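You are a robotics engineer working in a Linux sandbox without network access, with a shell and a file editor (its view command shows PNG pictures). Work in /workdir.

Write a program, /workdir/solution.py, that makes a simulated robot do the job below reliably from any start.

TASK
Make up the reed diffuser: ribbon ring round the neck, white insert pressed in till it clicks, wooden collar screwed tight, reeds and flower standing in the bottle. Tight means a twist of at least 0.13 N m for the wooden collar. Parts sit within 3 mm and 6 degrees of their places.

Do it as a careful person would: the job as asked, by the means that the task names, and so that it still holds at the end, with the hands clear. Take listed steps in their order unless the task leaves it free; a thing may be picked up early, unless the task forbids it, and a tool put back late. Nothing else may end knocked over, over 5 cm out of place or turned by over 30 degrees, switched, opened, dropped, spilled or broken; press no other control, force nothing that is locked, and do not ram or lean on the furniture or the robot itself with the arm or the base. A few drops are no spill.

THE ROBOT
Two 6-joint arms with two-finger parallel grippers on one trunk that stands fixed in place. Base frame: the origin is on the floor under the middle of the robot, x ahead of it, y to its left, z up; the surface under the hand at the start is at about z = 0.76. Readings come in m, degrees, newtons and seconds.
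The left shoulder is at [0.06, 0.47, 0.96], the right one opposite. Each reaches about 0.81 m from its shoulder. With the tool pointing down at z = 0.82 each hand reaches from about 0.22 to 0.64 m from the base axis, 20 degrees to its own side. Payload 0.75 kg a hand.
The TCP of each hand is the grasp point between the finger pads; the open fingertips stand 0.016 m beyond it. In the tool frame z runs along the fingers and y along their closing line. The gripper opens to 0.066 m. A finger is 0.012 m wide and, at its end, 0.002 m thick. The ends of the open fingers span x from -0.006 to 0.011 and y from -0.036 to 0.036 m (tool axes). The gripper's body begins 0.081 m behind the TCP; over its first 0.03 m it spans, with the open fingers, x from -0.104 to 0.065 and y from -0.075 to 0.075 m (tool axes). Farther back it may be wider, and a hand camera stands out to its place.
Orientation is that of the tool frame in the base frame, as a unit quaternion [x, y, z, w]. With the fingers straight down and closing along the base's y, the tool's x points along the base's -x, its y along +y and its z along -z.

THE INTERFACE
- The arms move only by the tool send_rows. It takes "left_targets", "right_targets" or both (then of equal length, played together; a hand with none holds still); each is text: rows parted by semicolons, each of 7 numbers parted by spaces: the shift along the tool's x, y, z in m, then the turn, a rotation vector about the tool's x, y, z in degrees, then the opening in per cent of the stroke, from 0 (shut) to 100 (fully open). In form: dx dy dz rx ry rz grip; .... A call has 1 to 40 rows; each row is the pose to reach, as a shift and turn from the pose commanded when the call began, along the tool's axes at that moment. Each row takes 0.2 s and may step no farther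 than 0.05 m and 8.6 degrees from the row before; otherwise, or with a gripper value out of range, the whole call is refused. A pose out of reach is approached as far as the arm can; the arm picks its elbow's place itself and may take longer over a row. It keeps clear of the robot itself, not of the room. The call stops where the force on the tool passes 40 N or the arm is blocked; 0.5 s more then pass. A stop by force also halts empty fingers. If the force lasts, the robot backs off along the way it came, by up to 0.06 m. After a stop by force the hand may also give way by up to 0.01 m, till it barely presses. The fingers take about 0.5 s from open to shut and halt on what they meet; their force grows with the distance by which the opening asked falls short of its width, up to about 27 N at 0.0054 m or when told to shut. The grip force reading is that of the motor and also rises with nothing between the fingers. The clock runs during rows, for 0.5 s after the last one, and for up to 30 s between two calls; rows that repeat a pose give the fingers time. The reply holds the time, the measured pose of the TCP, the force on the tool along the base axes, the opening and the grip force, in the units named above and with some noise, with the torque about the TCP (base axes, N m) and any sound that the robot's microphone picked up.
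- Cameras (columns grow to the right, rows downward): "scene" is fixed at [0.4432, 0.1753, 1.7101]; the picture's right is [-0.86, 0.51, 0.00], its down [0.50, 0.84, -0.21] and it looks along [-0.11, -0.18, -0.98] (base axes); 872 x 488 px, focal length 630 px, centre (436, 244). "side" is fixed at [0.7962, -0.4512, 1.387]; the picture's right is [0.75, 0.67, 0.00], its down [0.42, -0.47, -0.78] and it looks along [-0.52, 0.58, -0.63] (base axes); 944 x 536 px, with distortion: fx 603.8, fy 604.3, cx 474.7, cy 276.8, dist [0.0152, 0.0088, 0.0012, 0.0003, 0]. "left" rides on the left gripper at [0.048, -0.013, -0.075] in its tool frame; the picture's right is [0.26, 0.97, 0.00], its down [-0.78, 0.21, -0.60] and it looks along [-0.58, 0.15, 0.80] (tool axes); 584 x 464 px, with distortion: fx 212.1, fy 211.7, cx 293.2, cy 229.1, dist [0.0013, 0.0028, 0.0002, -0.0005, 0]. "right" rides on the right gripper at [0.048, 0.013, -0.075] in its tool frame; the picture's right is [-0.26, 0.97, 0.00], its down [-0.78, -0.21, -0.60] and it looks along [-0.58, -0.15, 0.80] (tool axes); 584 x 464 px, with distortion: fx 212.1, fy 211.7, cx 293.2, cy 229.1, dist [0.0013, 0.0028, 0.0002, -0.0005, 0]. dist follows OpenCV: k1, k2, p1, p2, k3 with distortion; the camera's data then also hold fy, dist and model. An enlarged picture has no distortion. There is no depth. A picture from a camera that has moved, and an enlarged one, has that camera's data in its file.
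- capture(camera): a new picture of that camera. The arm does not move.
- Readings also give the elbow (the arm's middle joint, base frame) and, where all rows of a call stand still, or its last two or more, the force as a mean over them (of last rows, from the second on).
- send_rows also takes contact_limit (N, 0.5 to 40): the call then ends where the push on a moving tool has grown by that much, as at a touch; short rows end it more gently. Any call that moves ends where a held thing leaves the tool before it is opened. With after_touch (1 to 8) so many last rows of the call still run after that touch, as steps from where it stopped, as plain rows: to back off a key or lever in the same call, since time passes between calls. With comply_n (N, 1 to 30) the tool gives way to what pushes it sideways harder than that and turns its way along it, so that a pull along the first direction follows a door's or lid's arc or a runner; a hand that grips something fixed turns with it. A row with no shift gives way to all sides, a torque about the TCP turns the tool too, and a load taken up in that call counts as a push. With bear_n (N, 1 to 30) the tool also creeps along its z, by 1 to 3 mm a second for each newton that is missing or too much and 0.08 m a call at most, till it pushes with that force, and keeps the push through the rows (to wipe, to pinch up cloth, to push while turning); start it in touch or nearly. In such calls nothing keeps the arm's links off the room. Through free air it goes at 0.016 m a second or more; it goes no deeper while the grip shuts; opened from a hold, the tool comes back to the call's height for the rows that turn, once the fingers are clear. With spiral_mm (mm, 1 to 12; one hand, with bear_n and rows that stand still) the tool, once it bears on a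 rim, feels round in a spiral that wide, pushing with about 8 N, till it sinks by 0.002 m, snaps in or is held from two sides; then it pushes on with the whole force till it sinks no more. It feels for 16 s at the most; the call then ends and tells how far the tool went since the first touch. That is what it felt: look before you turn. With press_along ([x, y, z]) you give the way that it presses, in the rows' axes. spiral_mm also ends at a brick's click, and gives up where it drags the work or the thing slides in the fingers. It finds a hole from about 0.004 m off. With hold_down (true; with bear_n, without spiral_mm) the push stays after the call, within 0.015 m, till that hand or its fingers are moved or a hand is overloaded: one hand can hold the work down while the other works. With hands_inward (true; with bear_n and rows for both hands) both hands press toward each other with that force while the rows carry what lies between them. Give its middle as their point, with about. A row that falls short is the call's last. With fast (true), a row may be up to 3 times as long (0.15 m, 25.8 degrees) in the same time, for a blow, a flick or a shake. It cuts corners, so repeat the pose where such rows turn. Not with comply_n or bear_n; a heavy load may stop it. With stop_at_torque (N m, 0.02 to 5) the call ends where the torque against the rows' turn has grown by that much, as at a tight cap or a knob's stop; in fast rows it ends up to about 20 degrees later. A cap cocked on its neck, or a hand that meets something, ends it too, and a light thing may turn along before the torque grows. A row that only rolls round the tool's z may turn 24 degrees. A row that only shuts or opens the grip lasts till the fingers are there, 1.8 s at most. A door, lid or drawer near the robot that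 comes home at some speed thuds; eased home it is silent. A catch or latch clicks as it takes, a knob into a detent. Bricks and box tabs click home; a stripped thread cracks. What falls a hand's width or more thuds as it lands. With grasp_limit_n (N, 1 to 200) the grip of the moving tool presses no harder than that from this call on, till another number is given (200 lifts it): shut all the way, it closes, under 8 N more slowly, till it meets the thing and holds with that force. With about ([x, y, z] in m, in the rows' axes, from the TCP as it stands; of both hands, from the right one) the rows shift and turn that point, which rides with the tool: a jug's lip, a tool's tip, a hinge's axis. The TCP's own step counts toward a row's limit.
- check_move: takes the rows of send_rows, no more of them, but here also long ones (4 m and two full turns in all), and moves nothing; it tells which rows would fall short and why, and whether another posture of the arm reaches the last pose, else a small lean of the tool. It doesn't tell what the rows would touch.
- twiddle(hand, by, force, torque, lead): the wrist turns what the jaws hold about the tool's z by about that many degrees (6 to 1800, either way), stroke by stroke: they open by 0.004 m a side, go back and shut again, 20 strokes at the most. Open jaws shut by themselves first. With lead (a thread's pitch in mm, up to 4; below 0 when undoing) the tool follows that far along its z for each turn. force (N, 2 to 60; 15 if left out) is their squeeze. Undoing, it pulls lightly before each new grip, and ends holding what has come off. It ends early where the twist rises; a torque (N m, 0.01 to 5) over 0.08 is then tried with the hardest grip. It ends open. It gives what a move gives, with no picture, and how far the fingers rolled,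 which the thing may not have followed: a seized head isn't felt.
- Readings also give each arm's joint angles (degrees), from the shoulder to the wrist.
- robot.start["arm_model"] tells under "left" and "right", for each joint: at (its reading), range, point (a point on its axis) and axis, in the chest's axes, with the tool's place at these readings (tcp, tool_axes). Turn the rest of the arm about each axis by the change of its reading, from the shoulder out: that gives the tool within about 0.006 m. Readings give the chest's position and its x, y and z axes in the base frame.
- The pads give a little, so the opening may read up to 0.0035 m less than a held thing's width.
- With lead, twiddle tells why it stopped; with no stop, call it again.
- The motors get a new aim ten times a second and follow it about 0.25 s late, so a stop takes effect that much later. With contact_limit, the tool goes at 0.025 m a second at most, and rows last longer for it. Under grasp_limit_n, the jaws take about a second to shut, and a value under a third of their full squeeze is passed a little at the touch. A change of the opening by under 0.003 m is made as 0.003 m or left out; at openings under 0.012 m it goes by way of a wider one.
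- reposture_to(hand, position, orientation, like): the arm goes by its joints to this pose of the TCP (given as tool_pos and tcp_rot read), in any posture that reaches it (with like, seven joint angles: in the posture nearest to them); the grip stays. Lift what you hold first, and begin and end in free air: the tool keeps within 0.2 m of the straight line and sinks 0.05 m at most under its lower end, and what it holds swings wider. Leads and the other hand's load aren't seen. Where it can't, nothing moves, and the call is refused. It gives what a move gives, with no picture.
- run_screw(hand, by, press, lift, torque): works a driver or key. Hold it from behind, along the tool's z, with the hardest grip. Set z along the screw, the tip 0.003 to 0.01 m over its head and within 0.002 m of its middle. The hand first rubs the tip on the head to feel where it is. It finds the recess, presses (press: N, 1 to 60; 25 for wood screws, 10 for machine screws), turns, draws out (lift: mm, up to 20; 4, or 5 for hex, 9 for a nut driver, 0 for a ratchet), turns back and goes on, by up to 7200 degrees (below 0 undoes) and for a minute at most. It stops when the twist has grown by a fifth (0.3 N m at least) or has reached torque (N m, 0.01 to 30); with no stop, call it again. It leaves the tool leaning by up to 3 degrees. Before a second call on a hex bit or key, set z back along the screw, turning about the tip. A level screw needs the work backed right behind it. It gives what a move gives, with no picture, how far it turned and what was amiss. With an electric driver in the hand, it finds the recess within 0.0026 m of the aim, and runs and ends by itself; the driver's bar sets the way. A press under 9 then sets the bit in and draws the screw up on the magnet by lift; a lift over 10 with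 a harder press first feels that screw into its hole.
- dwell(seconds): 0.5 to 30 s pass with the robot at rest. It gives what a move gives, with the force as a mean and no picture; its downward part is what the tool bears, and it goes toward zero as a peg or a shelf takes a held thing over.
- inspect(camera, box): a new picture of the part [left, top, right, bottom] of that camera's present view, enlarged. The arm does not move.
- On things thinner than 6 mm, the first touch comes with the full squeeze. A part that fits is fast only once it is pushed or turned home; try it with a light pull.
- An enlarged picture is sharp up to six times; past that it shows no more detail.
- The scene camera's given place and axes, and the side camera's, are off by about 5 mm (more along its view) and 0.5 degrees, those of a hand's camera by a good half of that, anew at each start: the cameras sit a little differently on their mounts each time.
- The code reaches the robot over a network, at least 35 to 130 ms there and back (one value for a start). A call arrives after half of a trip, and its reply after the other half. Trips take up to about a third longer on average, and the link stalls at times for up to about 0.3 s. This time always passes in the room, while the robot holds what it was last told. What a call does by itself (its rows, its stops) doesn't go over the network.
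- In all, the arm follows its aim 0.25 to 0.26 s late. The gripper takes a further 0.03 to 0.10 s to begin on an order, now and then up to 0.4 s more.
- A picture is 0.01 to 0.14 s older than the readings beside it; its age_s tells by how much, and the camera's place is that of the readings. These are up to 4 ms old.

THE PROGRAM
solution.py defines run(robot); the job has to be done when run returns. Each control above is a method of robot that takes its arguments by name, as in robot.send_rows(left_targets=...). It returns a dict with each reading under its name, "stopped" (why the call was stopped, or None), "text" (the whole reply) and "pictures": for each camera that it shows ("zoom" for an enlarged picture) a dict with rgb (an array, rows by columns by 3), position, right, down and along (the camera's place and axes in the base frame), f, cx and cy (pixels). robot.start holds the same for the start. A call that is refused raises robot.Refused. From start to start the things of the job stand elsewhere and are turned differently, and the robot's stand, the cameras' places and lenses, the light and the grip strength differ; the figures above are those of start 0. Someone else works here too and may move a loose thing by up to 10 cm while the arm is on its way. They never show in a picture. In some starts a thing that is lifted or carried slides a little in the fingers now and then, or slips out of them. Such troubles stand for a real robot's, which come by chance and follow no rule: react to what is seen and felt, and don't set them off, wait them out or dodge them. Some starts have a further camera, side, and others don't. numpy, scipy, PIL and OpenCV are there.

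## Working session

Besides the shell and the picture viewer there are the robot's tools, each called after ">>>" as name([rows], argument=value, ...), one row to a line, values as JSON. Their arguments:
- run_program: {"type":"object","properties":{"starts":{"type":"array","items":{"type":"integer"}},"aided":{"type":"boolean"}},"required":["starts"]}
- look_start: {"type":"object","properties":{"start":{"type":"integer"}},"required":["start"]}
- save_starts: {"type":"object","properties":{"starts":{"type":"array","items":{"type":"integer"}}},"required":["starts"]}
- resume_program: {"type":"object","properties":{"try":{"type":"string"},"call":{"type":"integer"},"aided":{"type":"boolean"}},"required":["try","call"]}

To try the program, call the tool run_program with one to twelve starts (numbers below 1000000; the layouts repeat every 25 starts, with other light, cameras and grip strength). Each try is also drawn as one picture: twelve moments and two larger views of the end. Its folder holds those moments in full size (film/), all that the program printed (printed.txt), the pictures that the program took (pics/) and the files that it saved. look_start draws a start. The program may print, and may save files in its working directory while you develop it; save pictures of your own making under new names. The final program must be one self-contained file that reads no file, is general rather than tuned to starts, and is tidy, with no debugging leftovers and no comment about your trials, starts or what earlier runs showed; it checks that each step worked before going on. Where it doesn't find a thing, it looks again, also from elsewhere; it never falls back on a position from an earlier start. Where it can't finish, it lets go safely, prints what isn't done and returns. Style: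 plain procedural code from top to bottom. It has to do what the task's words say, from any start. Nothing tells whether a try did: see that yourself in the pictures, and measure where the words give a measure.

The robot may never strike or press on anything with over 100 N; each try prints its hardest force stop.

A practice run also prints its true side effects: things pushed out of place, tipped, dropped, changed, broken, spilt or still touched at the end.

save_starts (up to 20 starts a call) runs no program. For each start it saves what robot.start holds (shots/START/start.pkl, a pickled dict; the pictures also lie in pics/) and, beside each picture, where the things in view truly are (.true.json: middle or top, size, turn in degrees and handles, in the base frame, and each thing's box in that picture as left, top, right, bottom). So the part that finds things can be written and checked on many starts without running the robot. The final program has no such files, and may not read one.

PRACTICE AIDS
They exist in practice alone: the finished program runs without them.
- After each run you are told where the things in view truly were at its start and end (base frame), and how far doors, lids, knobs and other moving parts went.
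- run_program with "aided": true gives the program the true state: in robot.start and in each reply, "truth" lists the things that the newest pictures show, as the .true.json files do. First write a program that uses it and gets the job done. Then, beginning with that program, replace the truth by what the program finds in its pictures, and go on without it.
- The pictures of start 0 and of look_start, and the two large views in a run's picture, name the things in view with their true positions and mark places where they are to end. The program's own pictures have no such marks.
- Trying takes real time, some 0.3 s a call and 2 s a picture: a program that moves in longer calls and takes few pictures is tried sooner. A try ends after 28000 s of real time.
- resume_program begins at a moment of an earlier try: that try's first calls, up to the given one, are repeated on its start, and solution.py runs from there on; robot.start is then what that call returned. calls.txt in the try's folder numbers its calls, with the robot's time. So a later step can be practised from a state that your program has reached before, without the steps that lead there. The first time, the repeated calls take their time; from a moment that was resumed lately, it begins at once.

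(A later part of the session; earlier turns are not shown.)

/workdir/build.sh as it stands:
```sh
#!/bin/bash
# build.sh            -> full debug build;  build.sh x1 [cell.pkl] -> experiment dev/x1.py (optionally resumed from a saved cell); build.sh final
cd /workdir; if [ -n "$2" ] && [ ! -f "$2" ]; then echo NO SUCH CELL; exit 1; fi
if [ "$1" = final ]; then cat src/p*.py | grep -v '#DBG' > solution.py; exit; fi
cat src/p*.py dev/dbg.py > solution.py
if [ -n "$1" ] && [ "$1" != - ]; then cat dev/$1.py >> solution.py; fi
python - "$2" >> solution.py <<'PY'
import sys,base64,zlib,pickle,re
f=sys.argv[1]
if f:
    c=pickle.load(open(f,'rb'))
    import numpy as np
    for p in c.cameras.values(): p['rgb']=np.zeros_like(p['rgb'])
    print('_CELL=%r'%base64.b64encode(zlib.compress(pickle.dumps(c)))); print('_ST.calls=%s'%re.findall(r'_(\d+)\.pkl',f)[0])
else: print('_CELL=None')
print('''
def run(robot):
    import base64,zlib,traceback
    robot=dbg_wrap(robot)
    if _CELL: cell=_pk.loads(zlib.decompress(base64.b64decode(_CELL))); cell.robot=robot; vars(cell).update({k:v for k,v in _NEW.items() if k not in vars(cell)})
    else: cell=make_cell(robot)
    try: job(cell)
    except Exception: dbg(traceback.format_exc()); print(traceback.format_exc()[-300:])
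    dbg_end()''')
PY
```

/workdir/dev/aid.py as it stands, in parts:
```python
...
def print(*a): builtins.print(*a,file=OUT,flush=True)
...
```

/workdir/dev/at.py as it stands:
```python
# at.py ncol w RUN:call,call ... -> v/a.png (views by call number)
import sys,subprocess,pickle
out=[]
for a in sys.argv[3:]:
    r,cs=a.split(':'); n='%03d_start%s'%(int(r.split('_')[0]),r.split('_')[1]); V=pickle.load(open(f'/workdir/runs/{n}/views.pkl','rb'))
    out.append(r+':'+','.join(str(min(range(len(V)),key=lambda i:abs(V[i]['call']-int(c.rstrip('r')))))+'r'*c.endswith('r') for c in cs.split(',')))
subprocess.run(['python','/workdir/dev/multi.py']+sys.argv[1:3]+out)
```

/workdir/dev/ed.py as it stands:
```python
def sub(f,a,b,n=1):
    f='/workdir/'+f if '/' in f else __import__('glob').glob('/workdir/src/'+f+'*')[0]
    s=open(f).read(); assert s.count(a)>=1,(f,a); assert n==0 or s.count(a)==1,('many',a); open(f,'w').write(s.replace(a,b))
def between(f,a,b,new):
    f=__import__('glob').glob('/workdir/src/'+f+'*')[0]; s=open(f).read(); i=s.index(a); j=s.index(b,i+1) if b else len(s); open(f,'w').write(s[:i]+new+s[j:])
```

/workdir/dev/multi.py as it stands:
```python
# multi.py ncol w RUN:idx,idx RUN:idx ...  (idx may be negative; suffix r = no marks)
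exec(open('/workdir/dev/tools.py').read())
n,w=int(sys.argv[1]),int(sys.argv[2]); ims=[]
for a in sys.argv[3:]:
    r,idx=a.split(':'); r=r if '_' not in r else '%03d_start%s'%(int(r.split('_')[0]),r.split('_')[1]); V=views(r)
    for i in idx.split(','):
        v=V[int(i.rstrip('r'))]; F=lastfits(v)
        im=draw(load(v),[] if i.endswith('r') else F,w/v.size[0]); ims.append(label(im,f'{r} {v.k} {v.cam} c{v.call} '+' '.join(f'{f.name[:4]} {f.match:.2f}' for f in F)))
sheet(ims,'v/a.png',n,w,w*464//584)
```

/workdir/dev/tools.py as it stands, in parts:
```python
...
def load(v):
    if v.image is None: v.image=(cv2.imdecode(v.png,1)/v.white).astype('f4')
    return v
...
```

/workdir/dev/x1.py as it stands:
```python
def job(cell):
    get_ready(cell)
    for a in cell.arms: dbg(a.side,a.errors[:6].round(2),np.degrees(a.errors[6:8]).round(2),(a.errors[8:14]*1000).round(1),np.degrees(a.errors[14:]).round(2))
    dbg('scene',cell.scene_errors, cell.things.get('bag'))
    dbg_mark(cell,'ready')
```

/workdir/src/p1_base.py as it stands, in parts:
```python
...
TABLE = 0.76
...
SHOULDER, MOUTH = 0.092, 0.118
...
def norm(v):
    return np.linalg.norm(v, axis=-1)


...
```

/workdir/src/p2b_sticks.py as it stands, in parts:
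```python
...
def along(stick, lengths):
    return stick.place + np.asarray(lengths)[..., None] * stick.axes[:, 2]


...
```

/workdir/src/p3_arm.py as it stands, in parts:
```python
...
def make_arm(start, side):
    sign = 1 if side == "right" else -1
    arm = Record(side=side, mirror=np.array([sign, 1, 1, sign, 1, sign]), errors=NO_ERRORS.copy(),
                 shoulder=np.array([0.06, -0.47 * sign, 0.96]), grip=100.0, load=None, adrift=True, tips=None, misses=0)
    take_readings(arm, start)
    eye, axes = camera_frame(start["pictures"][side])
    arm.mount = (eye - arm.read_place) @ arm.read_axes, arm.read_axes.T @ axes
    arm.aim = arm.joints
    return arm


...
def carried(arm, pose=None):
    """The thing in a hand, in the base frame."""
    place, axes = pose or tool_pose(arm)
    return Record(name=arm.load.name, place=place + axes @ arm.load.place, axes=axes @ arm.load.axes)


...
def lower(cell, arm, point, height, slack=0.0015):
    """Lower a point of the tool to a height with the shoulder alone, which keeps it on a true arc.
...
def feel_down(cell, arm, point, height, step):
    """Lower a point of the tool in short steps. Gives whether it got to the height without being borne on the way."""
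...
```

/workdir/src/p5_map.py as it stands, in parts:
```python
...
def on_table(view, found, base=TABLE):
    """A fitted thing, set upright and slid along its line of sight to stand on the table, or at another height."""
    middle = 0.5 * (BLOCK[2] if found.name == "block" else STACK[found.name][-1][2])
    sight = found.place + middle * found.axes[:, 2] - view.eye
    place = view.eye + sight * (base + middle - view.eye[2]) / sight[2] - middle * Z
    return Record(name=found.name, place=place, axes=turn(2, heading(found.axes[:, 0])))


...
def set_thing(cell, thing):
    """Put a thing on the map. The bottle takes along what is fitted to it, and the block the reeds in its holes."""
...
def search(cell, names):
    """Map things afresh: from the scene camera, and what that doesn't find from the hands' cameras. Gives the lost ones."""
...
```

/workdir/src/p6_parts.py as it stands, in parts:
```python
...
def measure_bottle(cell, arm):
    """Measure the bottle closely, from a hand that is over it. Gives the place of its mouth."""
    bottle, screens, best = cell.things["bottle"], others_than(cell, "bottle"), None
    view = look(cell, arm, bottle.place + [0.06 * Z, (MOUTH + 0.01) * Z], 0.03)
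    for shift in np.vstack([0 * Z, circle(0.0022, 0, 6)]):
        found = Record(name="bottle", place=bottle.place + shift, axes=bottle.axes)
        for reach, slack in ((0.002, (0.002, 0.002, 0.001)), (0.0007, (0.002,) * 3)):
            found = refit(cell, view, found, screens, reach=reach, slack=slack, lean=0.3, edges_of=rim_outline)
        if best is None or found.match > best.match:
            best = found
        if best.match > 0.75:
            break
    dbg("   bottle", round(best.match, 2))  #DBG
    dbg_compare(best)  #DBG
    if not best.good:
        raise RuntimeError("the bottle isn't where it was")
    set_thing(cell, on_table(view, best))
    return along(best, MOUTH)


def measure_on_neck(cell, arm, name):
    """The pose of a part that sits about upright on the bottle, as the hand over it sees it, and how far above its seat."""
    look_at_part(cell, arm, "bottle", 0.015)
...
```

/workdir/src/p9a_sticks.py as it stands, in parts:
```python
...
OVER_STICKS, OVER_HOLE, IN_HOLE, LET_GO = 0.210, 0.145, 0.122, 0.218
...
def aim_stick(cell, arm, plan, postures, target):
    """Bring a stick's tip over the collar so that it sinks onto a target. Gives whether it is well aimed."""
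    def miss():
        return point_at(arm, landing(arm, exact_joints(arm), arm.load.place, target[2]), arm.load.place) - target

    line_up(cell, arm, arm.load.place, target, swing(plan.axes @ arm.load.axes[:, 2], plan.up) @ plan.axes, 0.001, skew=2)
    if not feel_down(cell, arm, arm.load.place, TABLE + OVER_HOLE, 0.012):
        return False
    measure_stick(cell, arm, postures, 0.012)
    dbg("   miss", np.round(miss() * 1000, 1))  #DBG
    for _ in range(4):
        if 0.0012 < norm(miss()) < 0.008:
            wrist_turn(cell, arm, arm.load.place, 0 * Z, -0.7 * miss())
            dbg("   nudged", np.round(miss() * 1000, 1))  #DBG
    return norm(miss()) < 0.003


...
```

```bash
cd /workdir && cat src/p7_insert.py; awk '$2=="c150"||$2=="c151"||$2=="c152"{f=1} $2=="c330"||$2=="c331"||$2=="c332"{f=0} f' runs/076_start40/out.txt | grep -v "line_up\|travel\|advance\|watch\|creep" | cut -c1-170 | head -90
```

```text
# ---------------------------------------------------------------- the insert

# The plug has 0.2 mm of play in the bore, less than the arm can aim. Tilted, its low edge goes in first and finds the wall.
TILT, PLUG = 16.0, 0.01003


def low_edge(arm, axes):
    """The point of the tool at the lowest edge of the tilted plug, and the level direction in which that edge lies."""
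    up = axes @ arm.load.axes[:, 2]
    return arm.load.place + PLUG * unit(up * up[2] - Z) @ axes, unit(up * [1, 1, 0])


def plan_tilt(cell, arm):
    """How to hold the insert over the bottle, tilted along the fingers' closing line."""
    bearings, cost = waist_bearings(arm, cell.things["bottle"].place)
    level = upright(arm, bearings)
    tilts = spin(np.radians(TILT) * np.vstack([sign * unit(np.cross(Z, level[..., 1])) for sign in (1, -1)]))
    plan = plan_over_neck(cell, arm, tilts @ np.vstack([level, level]), 0.04, np.tile(cost, 2))
    plan.up = plan.axes @ arm.load.axes[:, 2]
    return plan


def aim_at_bore(cell, arm, plan):
    """Bring the plug's low edge just over the bore. Gives the place of the bottle's mouth."""
    look_at_part(cell, arm, "bottle", 0.015)
    for above, tolerance in ((0.026, 0.002), (0.006, 0.0012), (0.002, 0.0008)):
        if above > 0.002:
            mouth = measure_bottle(cell, arm)
            measure_load(cell, arm)
        axes = swing(plan.axes @ arm.load.axes[:, 2], plan.up) @ plan.axes
        edge, low = low_edge(arm, axes)
        line_up(cell, arm, edge, mouth + 0.0058 * low, axes, tolerance, skew=1.5 if above > 0.002 else 3)
        lower(cell, arm, edge, mouth[2] + above, 0.002)
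    return mouth


def tipped(bottle, shift):
    """The bottle, tipped over the edge of its foot so that its mouth has moved by shift."""
    rotation, pivot = spin(np.cross(Z, shift) / MOUTH), bottle.place + STACK["bottle"][0][0] * unit(shift)
    return Record(name="bottle", place=pivot + rotation @ (bottle.place - pivot), axes=rotation @ bottle.axes)


def follows(cell, arm, mouth, shift):
    """Whether the bottle's mouth has come along by a shift, rather than stayed."""
    bottle = Record(name="bottle", place=mouth - MOUTH * Z, axes=np.eye(3))
    view = look(cell, arm, mouth - [0.05 * Z, 0 * Z], 0.035)
    fits = [refit(cell, view, guess, others_than(cell, "bottle"), reach=0.0015, slack=(0.001,) * 3, lean=1.0, edges_of=rim_outline)
            for guess in (bottle, tipped(bottle, shift))]
    moved = (along(max(fits, key=lambda found: found.count), MOUTH) - mouth) @ unit(shift)
    dbg("   follows", np.round([f.match for f in fits], 2), round(moved * 1000, 1), round(norm(shift) * 1000, 1))  #DBG
    return moved > max(norm(shift) - 0.0025, 0.002)


def hook_into_bore(cell, arm, mouth):
    """Dip the plug's low edge into the bore and draw it sideways. Gives whether that draws the bottle along."""
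    edge, low = low_edge(arm, tool_pose(arm)[1])
    dbg_where(cell, arm, "aimed", edge, low, mouth)  #DBG
    for _ in range(3):
        sink(cell, arm, edge, mouth[2] - 0.0026)
        if point_now(arm, edge)[2] < mouth[2] - 0.0017:
            break
    dbg_where(cell, arm, "dip", edge, low, mouth)  #DBG
    if point_now(arm, edge)[2] > mouth[2] - 0.001:
        return False
    swivel(cell, arm, edge, mouth + 0.0165 * low)
    dbg_where(cell, arm, "swept", edge, low, mouth)  #DBG
    return follows(cell, arm, mouth, ((point_now(arm, edge) - mouth) @ low - PLUG) * low)


def right_in_bore(cell, arm, mouth):
    """Turn the hooked insert upright, which sinks it, and let the bottle back onto its foot. Gives whether it is well in."""
    edge, low = low_edge(arm, tool_pose(arm)[1])
    sink(cell, arm, edge, mouth[2] - 0.002)
    for out in (0.0165,) * 6 + (0.012,):
        wrist_turn(cell, arm, edge, np.radians(2) * np.cross(low, Z), 0.5 * (mouth + out * low - point_now(arm, edge)))
    dbg_where(cell, arm, "turned", edge, low, mouth)  #DBG
    sink(cell, arm, edge, mouth[2] - 0.006)
    swivel(cell, arm, edge, mouth + 0.0105 * low, 0.003)
    dbg_where(cell, arm, "back", edge, low, mouth)  #DBG
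    found = fit_load(cell, arm)
    return point_now(arm, edge)[2] < mouth[2] - 0.0042 and not (found.match > 0.8 and angle_between(found.axes[:, 2], Z) > 12)


def set_into_bore(cell, arm):
    """Work the insert into the bottle's bore, and let go."""
    for _ in range(6):
        plan = plan_tilt(cell, arm)
        go_over(cell, arm, plan.joints, 0.055)
        mouth = aim_at_bore(cell, arm, plan)
        if hook_into_bore(cell, arm, mouth) and right_in_bore(cell, arm, mouth):
            break
        lift(cell, arm, 0.045)
        measure_load(cell, arm)
    else:
        raise RuntimeError("the insert doesn't find the bore")
    release(cell, arm, arm.opening + 0.006)
    lift(cell, arm, 0.03)
    set_grip(cell, arm, 0.05)


def press_insert(cell):
    """Press the insert home with both fingertips on its rim, harder and harder, until it clicks."""
    tip, top = FINGERTIP * Z, along(cell.things["insert"], STACK["insert"][-1][2])
    plan = best_plan(best_pose(cell, arm, tip, top, tool_axes(BEARINGS, 0), hand_beads(0.017), bottle_parts(cell)) for arm in cell.arms)
    if plan is None:
        raise RuntimeError("no hand can press on the insert")
    arm = plan.arm
    set_grip(cell, arm, 0.05)
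    go_over(cell, arm, plan.joints, 0.045)
    for above, tolerance in ((0.025, 0.002), (0.004, 0.001)):
        found = measure_on_neck(cell, arm, "insert")
        if not found.good:
            raise RuntimeError("the insert doesn't show in the bottle")
        top = along(found, STACK["insert"][-1][2])
        line_up(cell, arm, tip, top, plan.axes, tolerance)
        lower(cell, arm, tip, top[2] + above, 0.003)
    set_grip(cell, arm, 0.017)
    home, start = top[2] - max(found.rise, 0), arm.aim
    goal = landing(arm, exact_joints(arm), tip, home - 0.005)
    for _ in range(30):
        reply = send(cell, arm, list(line(arm.aim, arm.aim + 0.7 * (goal - exact_joints(arm)), 3)[1:]))
        if cell.clicked or reply["stopped"] or abs(arm.force[2]) > 34 or point_now(arm, tip)[2] < home - 0.0045:
            break
    dbg("   pressed", cell.clicked, arm.force, np.round((point_now(arm, tip) - top) * 1000, 1), np.round(arm.aim - start, 1))  #DBG
    send(cell, arm, list(line(arm.aim, start + RAISE, 9)[1:]))
    lift(cell, arm, 0.04)
    if not cell.clicked:
        raise RuntimeError("the insert hasn't clicked")
 215.3 c150    at grasp [ 0.3568  1.9337 -0.737 ] -0.2
 216.8 c151    opening 0.0248
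 218.4 c153    swung insert 0.85 [1.  0.4 0.8] [-4.1  2.2]
 218.4 c153    CMP insert [2.4 5.1 0.3] 4.7 4
 222.7 c155    seen bottle [-2.   0.5] 0.69
 222.7 c156    bottle 0.73
 222.7 c156    CMP bottle [1.4 2.9 2.2] 0.3 0
 222.7 c157    swung insert 0.86 [-2.2  0.8  0.5] [-14.1  -6.2]
 222.7 c157    CMP insert [0.1 3.5 2.3] 15.6 16
 228.1 c162    bottle 0.79
 228.1 c162    CMP bottle [1.5 2.5 2.2] 0.3 0
 228.1 c163    swung insert 0.88 [-0.1  0.   0. ] [-12.6  -8.8]
 228.1 c163    CMP insert [0.3 3.2 3.4] 15.5 16
 242.1 c176    aimed [ 6.6 -1.3  0.1] 17.0 (18, 0.886) (0, 0.819)
 258.1 c193    dip [ 5.5 -1.2 -1.5] 17.3 (18, 0.885) (0, 0.819)
 260.0 c195    swept [14.9  0.1 -1.3] 17.2 (18, 0.885) (2, 0.82)
 260.0 c196    follows [0.41 0.74] 5.0 4.9
 272.5 c205    turned [14.8  0.8 -5.7] 3.7 (4, 0.878) (3, 0.82)
 277.2 c209    back [12.6  2.3 -5.6] 3.3 (4, 0.878) (2, 0.82)
 277.2 c210    swung insert 0.93 [0.  0.2 0.2] [-3.  -2.7]
 277.2 c210    CMP insert [0.4 2.9 3.7] 4.1 4
 281.7 c214    seen bottle [-5.2 -3.5] 0.71
 281.7 c215    on neck insert 0.81 [-1.7  1.2 10.1] [9.7 7.8]
 281.7 c215    TRUE insert [0.36   0.109  0.8745] yaw 125.0 tilt 12
 281.7 c215 TROUBLE the insert doesn't sit right on the bottle
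 281.7 c216    TRUE ring [0.358  0.1085 0.8515] yaw 80.0 tilt 0
 281.7 c216    TRUE insert [0.36   0.109  0.8745] yaw 125.0 tilt 12
 281.7 c216    TRUE collar [0.566 0.067 0.76 ] yaw 44.0 tilt 0
 281.7 c216    TRUE bottle [0.359 0.109 0.76 ] yaw 81.0 tilt 0
 281.7 c216    TRUE flower [0.464, 0.299, 0.771] yaw -165.0 tilt 85
 281.7 c216    TRUE reeds [([0.433, 0.121, 0.859], 1), ([0.437, 0.046, 0.859], 1), ([0.485, 0.124, 0.859], 1)]
 281.7 c216 MARK t2
 287.0 c221    survey bottle [0.3601 0.1124 0.76  ] 
 287.0 c224    survey insert None None
 287.0 c225    survey collar [0.5672 0.0716 0.76  ] 
 287.0 c226    survey block [0.4622 0.0892 0.76  ] [1, 2, 3]
 287.0 c227    survey flower [0.497  0.1915 0.762 ] 
 299.6 c231    survey insert None None
 307.5 c235    survey insert None None
 312.1 c239    survey insert None None
 324.8 c244    survey insert None None
 332.1 c247    survey insert None None
 337.4 c252    survey insert None None
 347.7 c256    seen bottle [ 0.7 -0.5] 0.67
 347.7 c257    on neck insert 0.8 [-2.8  1.7  9.7] [9.6 7.8]
 347.7 c257    TRUE insert [0.36   0.109  0.8745] yaw 125.0 tilt 12
 347.7 c258    cocked 0.96 [-2.7  1.7 -0.3] [10.4  7.5]
 362.6 c261    cocked 0.96 [-2.4  1.5 -0.6] [10.   8.6]
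 370.0 c267    cocked 0.96 [-2.4  1.7 -0.8] [10.   8.6]
 376.0 c273    at grasp [-0.8617 -1.6528  1.0359] 1.6
 378.2 c274    opening 0.0254
 387.9 c284    seen bottle [-3.3  1.6] 0.63
 387.9 c285    swung insert 0.95 [-0.2 -0.8  0.6] [ 4.  13.2]
 387.9 c285    CMP insert [0.8 3.2 2.7] 14.0 13
 392.1 c287    seen bottle [-1.  0.] 0.65
 392.1 c288    bottle 0.59
 392.1 c288    CMP bottle [0.2 2.3 0.4] 0.3 1
 392.1 c289    swung insert 0.96 [ 0.1  0.  -0. ] [-14.8  -5.8]
 392.1 c289    CMP insert [1.9 2.  1.8] 16.2 16
 399.4 c295    bottle 0.68
 399.4 c295    CMP bottle [ 0.8  1.7 -2.7] 0.6 1
 399.4 c296    swung insert 0.97 [ 0.1 -0.  -0.1] [-13.2  -8. ]
 399.4 c296    CMP insert [1.9 2.3 1.6] 15.6 16
 406.2 c303    aimed [6.3 0.8 2.9] 15.9 (16, 0.885) (1, 0.819)
 416.4 c314    dip [6.  1.9 2.5] 15.9 (16, 0.884) (0, 0.819)
 418.1 c316    swung insert 0.98 [-0.9  0.5 -0.3] [-14.9  -5.6]
 418.1 c316    CMP insert [1.7 2.8 2.4] 16.1 16
 419.7 c318    seen bottle [-1.3 -0.1] 0.78
 419.7 c319    bottle 0.74
 419.7 c319    CMP bottle [ 1.4  2.3 -0.9] 0.6 0
 419.7 c320    swung insert 0.94 [-0.   0.1  0.2] [-15.5  -5.4]
 419.7 c320    CMP insert [1.8 2.6 2.7] 16.6 17
 426.6 c326    bottle 0.75
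 426.6 c326    CMP bottle [ 1.4  2.  -2.1] 0.4 0
 426.6 c327    swung insert 0.96 [ 0.  0. -0.] [-14.7  -6.3]
 426.6 c327    CMP insert [1.3 1.7 2.4] 16.2 16
```

```bash
cd /workdir && python dev/at.py 2 560 76_40:162,295,326,319
```

```text
(no output)
```

View /workdir/v/a.png

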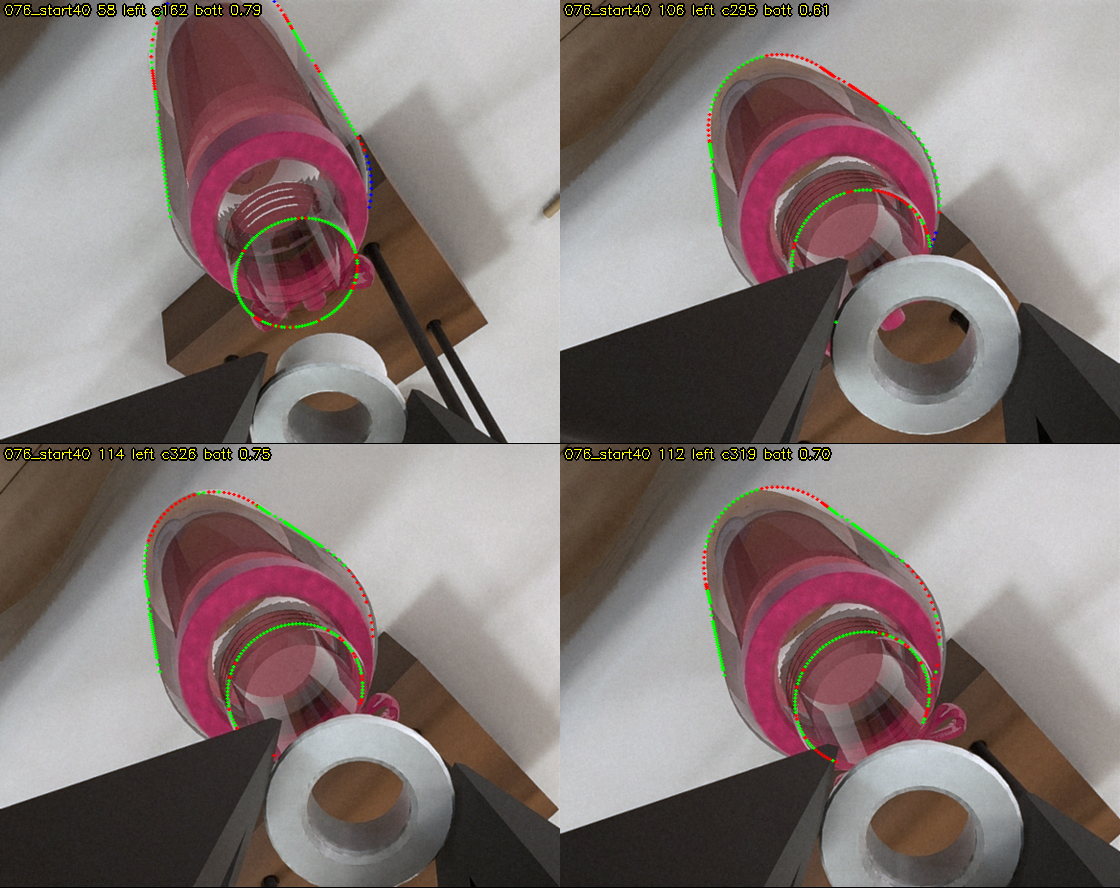

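```bash
cd /workdir && cat > v/t14.py <<'E'
import glob,re,numpy as np
R=[]
for f in sorted(glob.glob('/workdir/runs/07[26]_start*/out.txt')+glob.glob('/workdir/runs/06[37]_start*/out.txt')):
    L=open(f).read().split('\n'); row=[]
    for i,l in enumerate(L):
        if 'CMP bottle' in l:
            nxt=[m for m in L[i+1:i+4] if 'CMP insert' in m]
            if nxt:
                g=lambda s:np.array(re.search(r'\[(.*?)\]',s).group(1).split(),float)
                b,n=g(l),g(nxt[0]); m=float(L[i-1].split()[-1]); R.append(np.r_[b-n,n[2],m]); row.append('%.1f/%.1f'%(b[2],n[2]))
    print(f.split('/')[-2][4:],' '.join(row[:10]))
R=np.array(R); print(len(R),R.mean(0).round(2),R.std(0).round(2))
E
python v/t14.py
```

```text
start11 -0.6/0.2 2.4/0.4
start12 -1.6/-1.8 -1.2/-2.1
start3 1.7/1.5 0.9/0.7
start5 0.2/-0.6 -0.0/-0.8
start6 2.5/1.8 2.0/1.4
start9 
start13 0.1/-0.7 -0.4/-1.5
start14 -1.3/-2.6 -1.5/-2.5 -1.6/-0.7 -1.2/-2.4 -1.5/-1.8 -1.6/-0.8 -1.7/-1.1 -1.3/-2.2 -1.7/-0.4
start15 -0.2/-0.5 -0.3/0.3
start16 -1.0/-1.1 -1.1/-1.0
start8 0.6/-0.9 0.4/-0.4
start9 0.5/-1.1 -1.1/-1.6
start19 -0.5/-1.2 -1.1/-2.1 -1.0/-1.6 -0.9/-1.8 -0.6/-2.1 -0.5/-2.2
start25 -0.5/-3.0 -1.6/-2.3
start26 0.3/0.7 -0.2/0.7
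start29 -1.5/-2.0 -1.9/-1.7 -1.6/-2.2 -1.8/-2.3 -2.0/-2.7 -1.8/-2.3 -2.3/-2.2 -1.7/-2.1 -1.4/-2.1 -2.7/-1.7
start32 -0.4/-1.0 -0.4/-0.3
start33 
start38 0.0/-0.4 -0.0/-0.0
start39 -1.1/-2.0 -1.1/-1.5 -1.0/-2.2 -1.0/-2.2
start41 0.2/1.6 0.5/1.8
start43 0.6/-0.5 -0.0/0.1
start27 1.3/-0.3 0.2/-0.5
start28 1.4/1.8 0.7/1.8
start30 -0.2/-2.5 -0.9/-1.0
start31 3.0/3.5 2.8/3.5
start34 -0.2/0.2 -0.3/1.0
start35 2.0/0.2 1.3/0.9 1.9/0.8 -0.7/0.8 1.9/0.7 1.3/0.9
start36 1.0/0.1 0.6/-0.2
start37 -0.9/-1.9 -1.1/-0.4
start40 2.2/2.3 2.2/3.4 0.4/1.8 -2.7/1.6 -0.9/2.7 -2.1/2.4 2.2/2.4 2.4/2.6 -0.9/2.3 2.3/2.0
start42 2.3/3.0 2.0/1.2 1.2/-4.6 0.5/-4.3
103 [-0.06 -0.08  0.08 -0.15  0.75] [0.77 1.21 1.63 1.91 0.06]
```

```bash
cd /workdir && cat > /tmp/e.py <<'E'
exec(open('/workdir/dev/ed.py').read())
sub('p6','''    set_thing(cell, on_table(view, best))
    return along(best, MOUTH)
''','''    set_thing(cell, on_table(view, best))
    mouth = along(best, MOUTH)
    arm.mouths = [seen for seen in arm.mouths if norm(seen - mouth) < 0.02] + [mouth]
    excess, sight = mouth[2] - np.median(arm.mouths, axis=0)[2], mouth - view.eye
    return mouth - sight / sight[2] * (excess - np.clip(excess, -0.0007, 0.0007))
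''')
sub('p6','''    """Measure the bottle closely, from a hand that is over it. Gives the place of its mouth."""''',
'''    """Measure the bottle closely, from a hand that is over it. Gives the place of its mouth.

    One view may misjudge how far away the glass is, so the height is kept near that of the views before.
    """''')
sub('p3','''tips=None, misses=0)''','''tips=None, misses=0, mouths=[])''')
sub('p9a','''    if not feel_down(cell, arm, arm.load.place, TABLE + OVER_HOLE, 0.012):''','''    lower(cell, arm, arm.load.place, carried(arm).place[2] - 0.008, 0.003)
    if not feel_down(cell, arm, arm.load.place, TABLE + OVER_HOLE, 0.012):''')
E
python /tmp/e.py; awk '$2=="c1012"||$2=="c1011"||$2=="c1013"||$2=="c1010"{f=1} $2=="c1075"||$2=="c1076"||$2=="c1077"{f=0} f' runs/076_start40/out.txt | grep -v "line_up\|travel\|advance\|creep" | cut -c1-190 | head -60; grep -n "_NEW" dev/*.py build.sh
```

```text
1136.0 c1010    righted [ 1.  -2.4  0.8 -4.5 -1.9]
1137.5 c1011    righted [-0.3 -0.4 -1.2 -2.4 -1.9]
1137.5 c1012    in bottle [0.357, 0.108, 0.819] 0 [([76.0, 9.0, 40.0], 0), ([1.0, -2.0, 71.0], 9)]
1140.4 c1015    free bottle [0.357, 0.108, 0.819] 0 [([76.0, 9.0, 40.0], 0), ([2.0, -2.0, 46.0], 12)]
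1145.1 c1016 take 2 left [19. 49. 61. 68. 93. 69.] 70 1.86 0.178
1156.8 c1020    block 0.99 149 [ 2.7 -0.2 -1.1]
1156.8 c1020    seen 2 [2.9 0.5 0. ]
1164.3 c1026    at stick True [-1.3 -2.6  0.8]
1166.5 c1027    opening 0.0032
1173.5 c1035    block 0.92 133 [-1.5 -0.8  0.4]
1173.5 c1035    TRUE block [0.461 0.084 0.76 ] yaw -86.0 tilt 0
1175.3 c1036 entry reed left [ 73.  35.  65. -67. 107. -77.] 1.86
1186.8 c1039    vantages 82 [1.01 0.88] 0.65 [[0.02, -0.28, 0.11], [0.15, -0.15, 0.13]]
1191.6 c1041    watch 0.82 [-2.8  1.9 -2.9] 0.41
1191.6 c1042    watch 0.78 [-1.8  0.7 -1.3] 0.46
1194.4 c1044    watch 0.7 [0.3 0.7 0.3] 0.74
1194.4 c1044    stick [[5.8, 4.8, -0.6], [18.9, -33.7, 8.5]]
1194.4 c1044 TROUBLE the reed has slipped in the fingers
1194.4 c1045    TRUE ring [0.358  0.1081 0.8515] yaw 89.0 tilt 0
1194.4 c1045    TRUE insert [0.357  0.108  0.8675] yaw -131.0 tilt 0
1194.4 c1045    TRUE collar [0.357 0.108 0.863] yaw -56.0 tilt 0
1194.4 c1045    TRUE bottle [0.357 0.108 0.76 ] yaw 83.0 tilt 0
1194.4 c1045    TRUE flower [0.464, 0.299, 0.771] yaw -165.0 tilt 85
1194.4 c1045    TRUE reeds [([0.433, 0.117, 0.859], 0), ([0.359, 0.106, 0.865], 12), ([0.352, 0.128, 1.075], 12)]
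1194.4 c1045 MARK t4
1206.0 c1051    survey bottle [0.3573 0.1116 0.76  ] 
1206.0 c1052    survey block [0.4626 0.0878 0.76  ] [3]
1206.0 c1053    survey flower [0.497  0.1915 0.762 ] 
1206.0 c1053 entry reed left [ 74.  31.  70. -60. 112. -55.] 1.88
1217.2 c1055    vantages 119 [1.73 0.98] 0.8 [[-0.03, -0.21, 0.23], [0.17, -0.18, 0.11]]
1222.3 c1057    watch 0.57 [-2.3  0.1 -1. ] 0.35
1222.3 c1058    watch 0.77 [-1.5 -0.7 -1.5] 0.4
1222.3 c1058 TROUBLE the reed has slipped in the fingers
1222.3 c1059    TRUE ring [0.358  0.1081 0.8515] yaw 89.0 tilt 0
1222.3 c1059    TRUE insert [0.357  0.108  0.8675] yaw -131.0 tilt 0
1222.3 c1059    TRUE collar [0.357 0.108 0.863] yaw -56.0 tilt 0
1222.3 c1059    TRUE bottle [0.357 0.108 0.76 ] yaw 83.0 tilt 0
1222.3 c1059    TRUE flower [0.464, 0.299, 0.771] yaw -165.0 tilt 85
1222.3 c1059    TRUE reeds [([0.433, 0.117, 0.859], 0), ([0.359, 0.106, 0.865], 12), ([0.335, 0.142, 1.06], 25)]
1222.3 c1059 MARK t5
1232.6 c1064    survey bottle [0.3572 0.1115 0.76  ] 
1232.6 c1065    survey block [0.4626 0.0878 0.76  ] [3]
1232.6 c1066    survey flower [0.497  0.1915 0.762 ] 
1246.6 c1074    borne 0.56 -0.75 5.4
dev/dbg.py:72:_NEW=dict(lean=0*Z,variety=0.0,cloth=np.ones((400,640),"f4"))
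build.sh:20:    if _CELL: cell=_pk.loads(zlib.decompress(base64.b64decode(_CELL))); cell.robot=robot; vars(cell).update({k:v for k,v in _NEW.items() if k not in vars(cell)})
```

```bash
cd /workdir && cat src/p9b_job.py src/p2b_sticks.py
```

```text
# ---------------------------------------------------------------- the job

def make_way(cell, name, goal):
    """Move the neighbour that keeps the hands from a part, if that is a loose one."""
    for key in [key for key in ("flower", "collar", "insert", "bottle") if key in cell.things and key not in [name] + cell.fitted]:
        neighbour = cell.things.pop(key)
        helps = plan_carry(cell, cell.things[name], goal)
        cell.things[key] = neighbour
        if helps and key == "flower":
            return shift_stick(cell, key)
        if helps:
            return move_bottle(cell, 0.3, 0.05) if key == "bottle" else relay(cell, key, goal, 0)


def fetch(cell, name):
    """Get a part into a hand that can hold it over the bottle, by way of the other hand if need be."""
    def plan_now():
        return plan_carry(cell, cell.things[name], along(cell.things["bottle"], MOUTH))

    plan = plan_now()
    if plan is None or plan.score < 1.15:
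        relay(cell, name, along(cell.things["bottle"], MOUTH), plan.score if plan else 0)
        plan = plan_now()
    if plan is None:
        make_way(cell, name, along(cell.things["bottle"], MOUTH))
        plan = plan_now()
    if plan is None:
        raise RuntimeError(f"no hand can bring the {name} to the bottle")
    take(cell, name, plan)


def hover_over_bottle(cell):
    """Bring a hand to look down on the bottle's neck."""
    mouth = along(cell.things["bottle"], MOUTH)
    axes = np.vstack([tool_axes(BEARINGS, *lean) for lean in LEANS[:4]])
    plan = best_plan(best_pose(cell, arm, 0 * Z, mouth, axes, hand_beads(STROKE), bottle_parts(cell)) for arm in cell.arms)
    if plan is None:
        raise RuntimeError("no hand gets over the bottle")
    set_grip(cell, plan.arm, STROKE)
    go_over(cell, plan.arm, plan.joints, 0.055)
    return plan.arm


def fit_part(cell, name):
    """Put a round part on the bottle and check it there. One that is neither held nor on the table may be there already."""
    if name in cell.things:
        fetch(cell, name)
    elif holder_of(cell, name) is None:
        arm = hover_over_bottle(cell)
        if sits_on_neck(cell, arm, name):
            return
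        pull_off(cell, arm, name)
    arm = holder_of(cell, name)
    measure_load(cell, arm)
    if name == "insert":
        set_into_bore(cell, arm)
    else:
        slip_over_neck(cell, arm, SHOULDER + 0.002 if name == "ring" else 0.1085)
    if not sits_on_neck(cell, arm, name):
        raise RuntimeError(f"the {name} doesn't sit right on the bottle")


def loose(cell, name):
    return sum(thing.name == name for key, thing in cell.things.items() if key not in cell.fitted) + bool(holder_of(cell, name))


def put_reeds(cell):
    """Stand the reeds in the bottle, till the block is seen to be empty and none is left on the table."""
    while True:
        if not loose(cell, "reed"):
            search(cell, ["block"])
        if not loose(cell, "reed") and cell.fitted.count("reeds") < cell.reeds:
            search(cell, ["reed"])
        if not loose(cell, "reed"):
            return
        put_stick(cell, "reed")


def put_flower(cell):
    if not loose(cell, "flower") and search(cell, ["flower"]):
        raise RuntimeError("the flower isn't to be seen")
    put_stick(cell, "flower")


def back_off(cell, arm):
    """Get a hand clear of its work. It keeps a part that it still holds, but puts the bottle down."""
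    if arm.load and not holding(arm):
        if arm.load.name in BARE:
            let_stick_go(cell, arm)
        arm.load = None
    if arm.load and arm.load.name == "bottle":
        lower(cell, arm, arm.load.place, TABLE - 0.002)
        release(cell, arm, STROKE)
    if arm.load is None:
        set_grip(cell, arm, arm.opening + 0.02)
    lowest = placed(hand_beads(arm.opening, arm.load), *tool_pose(arm))[:, 2].min()
    height = TABLE + (OVER_STICKS if "reeds" in cell.fitted else 0.15) - lowest
    if height > 0:
        lift(cell, arm, height)
    park(cell, arm)


def put_down(cell, arm):
    (lay_down if arm.load.name in BARE else put_aside)(cell, arm)


def recover(cell, afresh):
    """After trouble, clear the hands and find out where everything is now. To start afresh, what is held is put down."""
    for arm in sorted(cell.arms, key=lambda arm: -arm.read_place[2]):
        back_off(cell, arm)
    cell.things.pop("reed", None)
    names = [name for name in ("bottle", "ring", "insert", "collar", "block", "flower") if name not in cell.fitted]
    if "bottle" in search(cell, [name for name in names if not holder_of(cell, name)]):
        raise RuntimeError("the bottle isn't to be seen")
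    for arm in cell.arms:
        if afresh and arm.load:
            put_down(cell, arm)


def persist(cell, step, *arguments):
    """Try a step, and again after each trouble, till ten tries have brought it no farther. Gives whether it was done."""
    troubles = []
    while troubles.count(len(cell.fitted)) < 10:
        attempt = troubles.count(len(cell.fitted))
        cell.variety = min(0.1 * attempt, 0.3)
        try:
            if attempt:
                recover(cell, afresh=attempt % 3 == 2)
            step(cell, *arguments)
            return True
        except (RuntimeError, cell.robot.Refused) as trouble:
            print(f"Trouble: {trouble}.")
            troubles.append(len(cell.fitted))
            dbg("TROUBLE", trouble)  #DBG
            dbg_trouble(cell)  #DBG
    return False


def let_go(cell):
    """Put down what the hands still hold, and take them away."""
    for arm in sorted(cell.arms, key=lambda arm: -arm.read_place[2]):
        try:
            back_off(cell, arm)
            if arm.load:
                put_down(cell, arm)
            park(cell, arm)
        except (RuntimeError, cell.robot.Refused) as trouble:
            print(f"Trouble: {trouble}.")


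STEPS = [("finding the things", get_ready), ("making room round the bottle", place_bottle),
         ("the ring", fit_part, "ring"), ("the insert", fit_part, "insert"), ("pressing the insert in", press_insert),
         ("keeping room round the bottle", place_bottle), ("the collar", fit_part, "collar"), ("tightening the collar", screw_collar),
         ("the reeds", put_reeds), ("the flower", put_flower)]


def run(robot):
    cell = make_cell(robot)
    left = list(STEPS)
    while left and persist(cell, *left[0][1:]):
        left.pop(0)
    let_go(cell)
    undone = [step[0] for step in left]
    if not left and cell.fitted.count("reeds") < cell.reeds:
        undone.append("a reed that was lost from sight and wasn't seen to go into the bottle")
    print("Not done: " + ", ".join(undone) + "." if undone else "The diffuser is made up.")


# ---------------------------------------------------------------- finding sticks

# A stick's frame has its origin at the tip that goes into the bottle, and its z along the stick.
BARE = {"reed": REED, "flower": STEM}
# Mixes of log colours in which a stick stands out: browner than its background, or else darker or lighter.
STANDS_OUT = {"reed": np.array([X - Z, -0.5 * LIGHT]), "flower": np.array([X - Z, 0.5 * LIGHT])}


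def stick_at(name, tip, toward):
    return Record(name=name, place=tip, axes=swing(Z, toward - tip))


def along(stick, lengths):
    return stick.place + np.asarray(lengths)[..., None] * stick.axes[:, 2]


def ridges(view, name, points, shifts):
    """How much it looks as if a stick ran through each point at each sideways shift, from 0 to 1."""
    across = unit(np.cross(points[-1] - points[0], points[0] - view.eye))
    offsets = shifts[:, None] + np.array([-0.0042, -0.0034, -0.0009, 0, 0.0009, 0.0034, 0.0042])
    pixels = project(view, points[:, None, None] + offsets[..., None] * across)
    value = np.log(sample(view.image, pixels) + 0.05) @ STANDS_OUT[name].T
    contrast = (value[:, :, 2:5].mean(axis=2) - np.maximum(value[:, :, :2].mean(axis=2), value[:, :, 5:].mean(axis=2))).max(axis=-1)
    return across, (0.8 * ramp(contrast, 0.035, 0.15) + 0.2 * ramp(contrast, 0.15, 1)) * in_view(view, pixels).all(axis=2)


def trace(view, name, a, b, reach_a, reach_b):
    """The stick that runs near the line from a to b: those ends shifted onto it, and which share of it shows."""
    step, points = 0.0005, line(a, b, 48)
    half = int(max(reach_a, reach_b) / step)
    across, response = ridges(view, name, points, np.arange(-half, half + 1) * step)
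    sides = sample(view.image, project(view, points[:, None] + np.outer([-0.012, -0.006, 0.006, 0.012], across))).mean(axis=2)
    shown = ~behind(view.eye, points, view.screens) & in_view(view, project(view, points))
    shown &= (np.median(sides, axis=1) > 0.25) | (name != "reed")
    ends = np.stack(np.meshgrid(*[np.arange(-int(r / step), int(r / step) + 1) for r in (reach_a, reach_b)]), -1).reshape(-1, 2)
    columns = np.rint(line(ends[:, 0], ends[:, 1], len(points))).astype(int) + half
    scores = np.take_along_axis(response, columns, axis=1)[shown].sum(axis=0) / max(shown.sum(), 16)
    best = ends[np.argmax(scores * (1 - 0.2 * np.abs(ends).mean(axis=1) / half))]
    weights = np.maximum(scores - 0.85 * scores[np.all(ends == best, axis=1)], 0) * (np.abs(ends - best).max(axis=1) < 6) + 1e-12
    shifts = weights @ ends / weights.sum() * step
    dbg_trace(view, a, b, a + shifts[0] * across, b + shifts[1] * across, scores.max())  #DBG
    return Record(a=a + shifts[0] * across, b=b + shifts[1] * across, match=float(scores[np.all(ends == best, axis=1)][0]))


def end_shift(view, stick, length, reach):
    """How far along a stick the end of its bare part lies beyond a length."""
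    shifts = np.arange(-reach - 0.012, reach + 0.0121, 0.001)
    profile = ridges(view, stick.name, along(stick, length + shifts), np.array([-0.0007, 0, 0.0007]))[1].max(axis=1)
    return shifts[12 + np.argmax(np.convolve(profile, np.sign(np.arange(-12, 13)), "valid"))]


def at_height(view, point, z):
    return view.eye + (point - view.eye) * (z - view.eye[2]) / np.minimum(point[..., 2:] - view.eye[2], -1e-3)


def spot_sticks(view, name, grid):
    """Likely poses of a stick that lies on the table, best first."""
    masks = level_masks(view, grid, TABLE + (0.010 if name == "flower" else 0.002))
    mask = masks.tan if name == "flower" else masks.dark * ramp(band(masks.cloth, 0.005, 0.010), 0.3, 0.6)
    thin = cv2.GaussianBlur(cv2.morphologyEx(mask, cv2.MORPH_TOPHAT, np.ones((6, 6))), (0, 0), 0.8)
    size, found = int(np.hypot(*thin.shape)), []
    middle = (np.array(thin.shape[::-1]) - 1) / 2
    for degrees in range(180):
        back = turn(2, degrees)[:2, :2]
        warp = np.c_[back, middle - back @ [size / 2, size / 2]]
        score = cv2.blur(cv2.warpAffine(thin, warp, (size, size), flags=cv2.WARP_INVERSE_MAP | cv2.INTER_LINEAR),
                         (int(BARE[name] / GRID), 1), borderType=cv2.BORDER_CONSTANT)
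        _, best, _, where = cv2.minMaxLoc(score)
        found.append((best, grid[0, 0] + np.r_[(warp @ np.r_[where, 1])[::-1] * GRID, TABLE], np.r_[back[::-1, 0], 0]))
    sticks = []
    for score, centre, way in sorted(found, key=lambda each: -each[0]):
        if score > 0.15 and all(abs(way @ stick.axes[:, 2]) < 0.97 for stick in sticks):
            ends = centre + np.array([[-0.5], [0.5]]) * BARE[name] * way + 0.002 * Z
            if name == "flower":
                heads = [np.mean(colour_masks(sample(view.image, project(view, (
                    centre + side * (STEM + HEAD) / 2 * way + np.vstack([circle(r, 0.025, 24) for r in (0.005, 0.012)]))[None]))).cream)
                    for side in (-1, 1)]
                ends = ends[np.argsort(heads)] + [0 * Z, 0.017 * Z]
            sticks.append(stick_at(name, *ends))
    return sticks[:3]


def refit_stick(view, stick, reach):
    """Refine the pose of a stick that lies on the table; None if it isn't there."""
    length = BARE[stick.name]
    a, b = along(stick, [0, length])
    seen = trace(view, stick.name, a, b, 2 * reach, reach)
    if seen.match < 0.5:
        return None
    stick = stick_at(stick.name, at_height(view, seen.a, a[2]), at_height(view, seen.b, b[2]))
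    stick.place = at_height(view, seen.b, b[2]) - length * stick.axes[:, 2]
    stick.place = along(stick, end_shift(view, stick, length, reach))
    return stick
```

```bash
cd /workdir && ./build.sh x32 && python -c "import ast;ast.parse(open('solution.py').read())"
```

```text
(no output)
```

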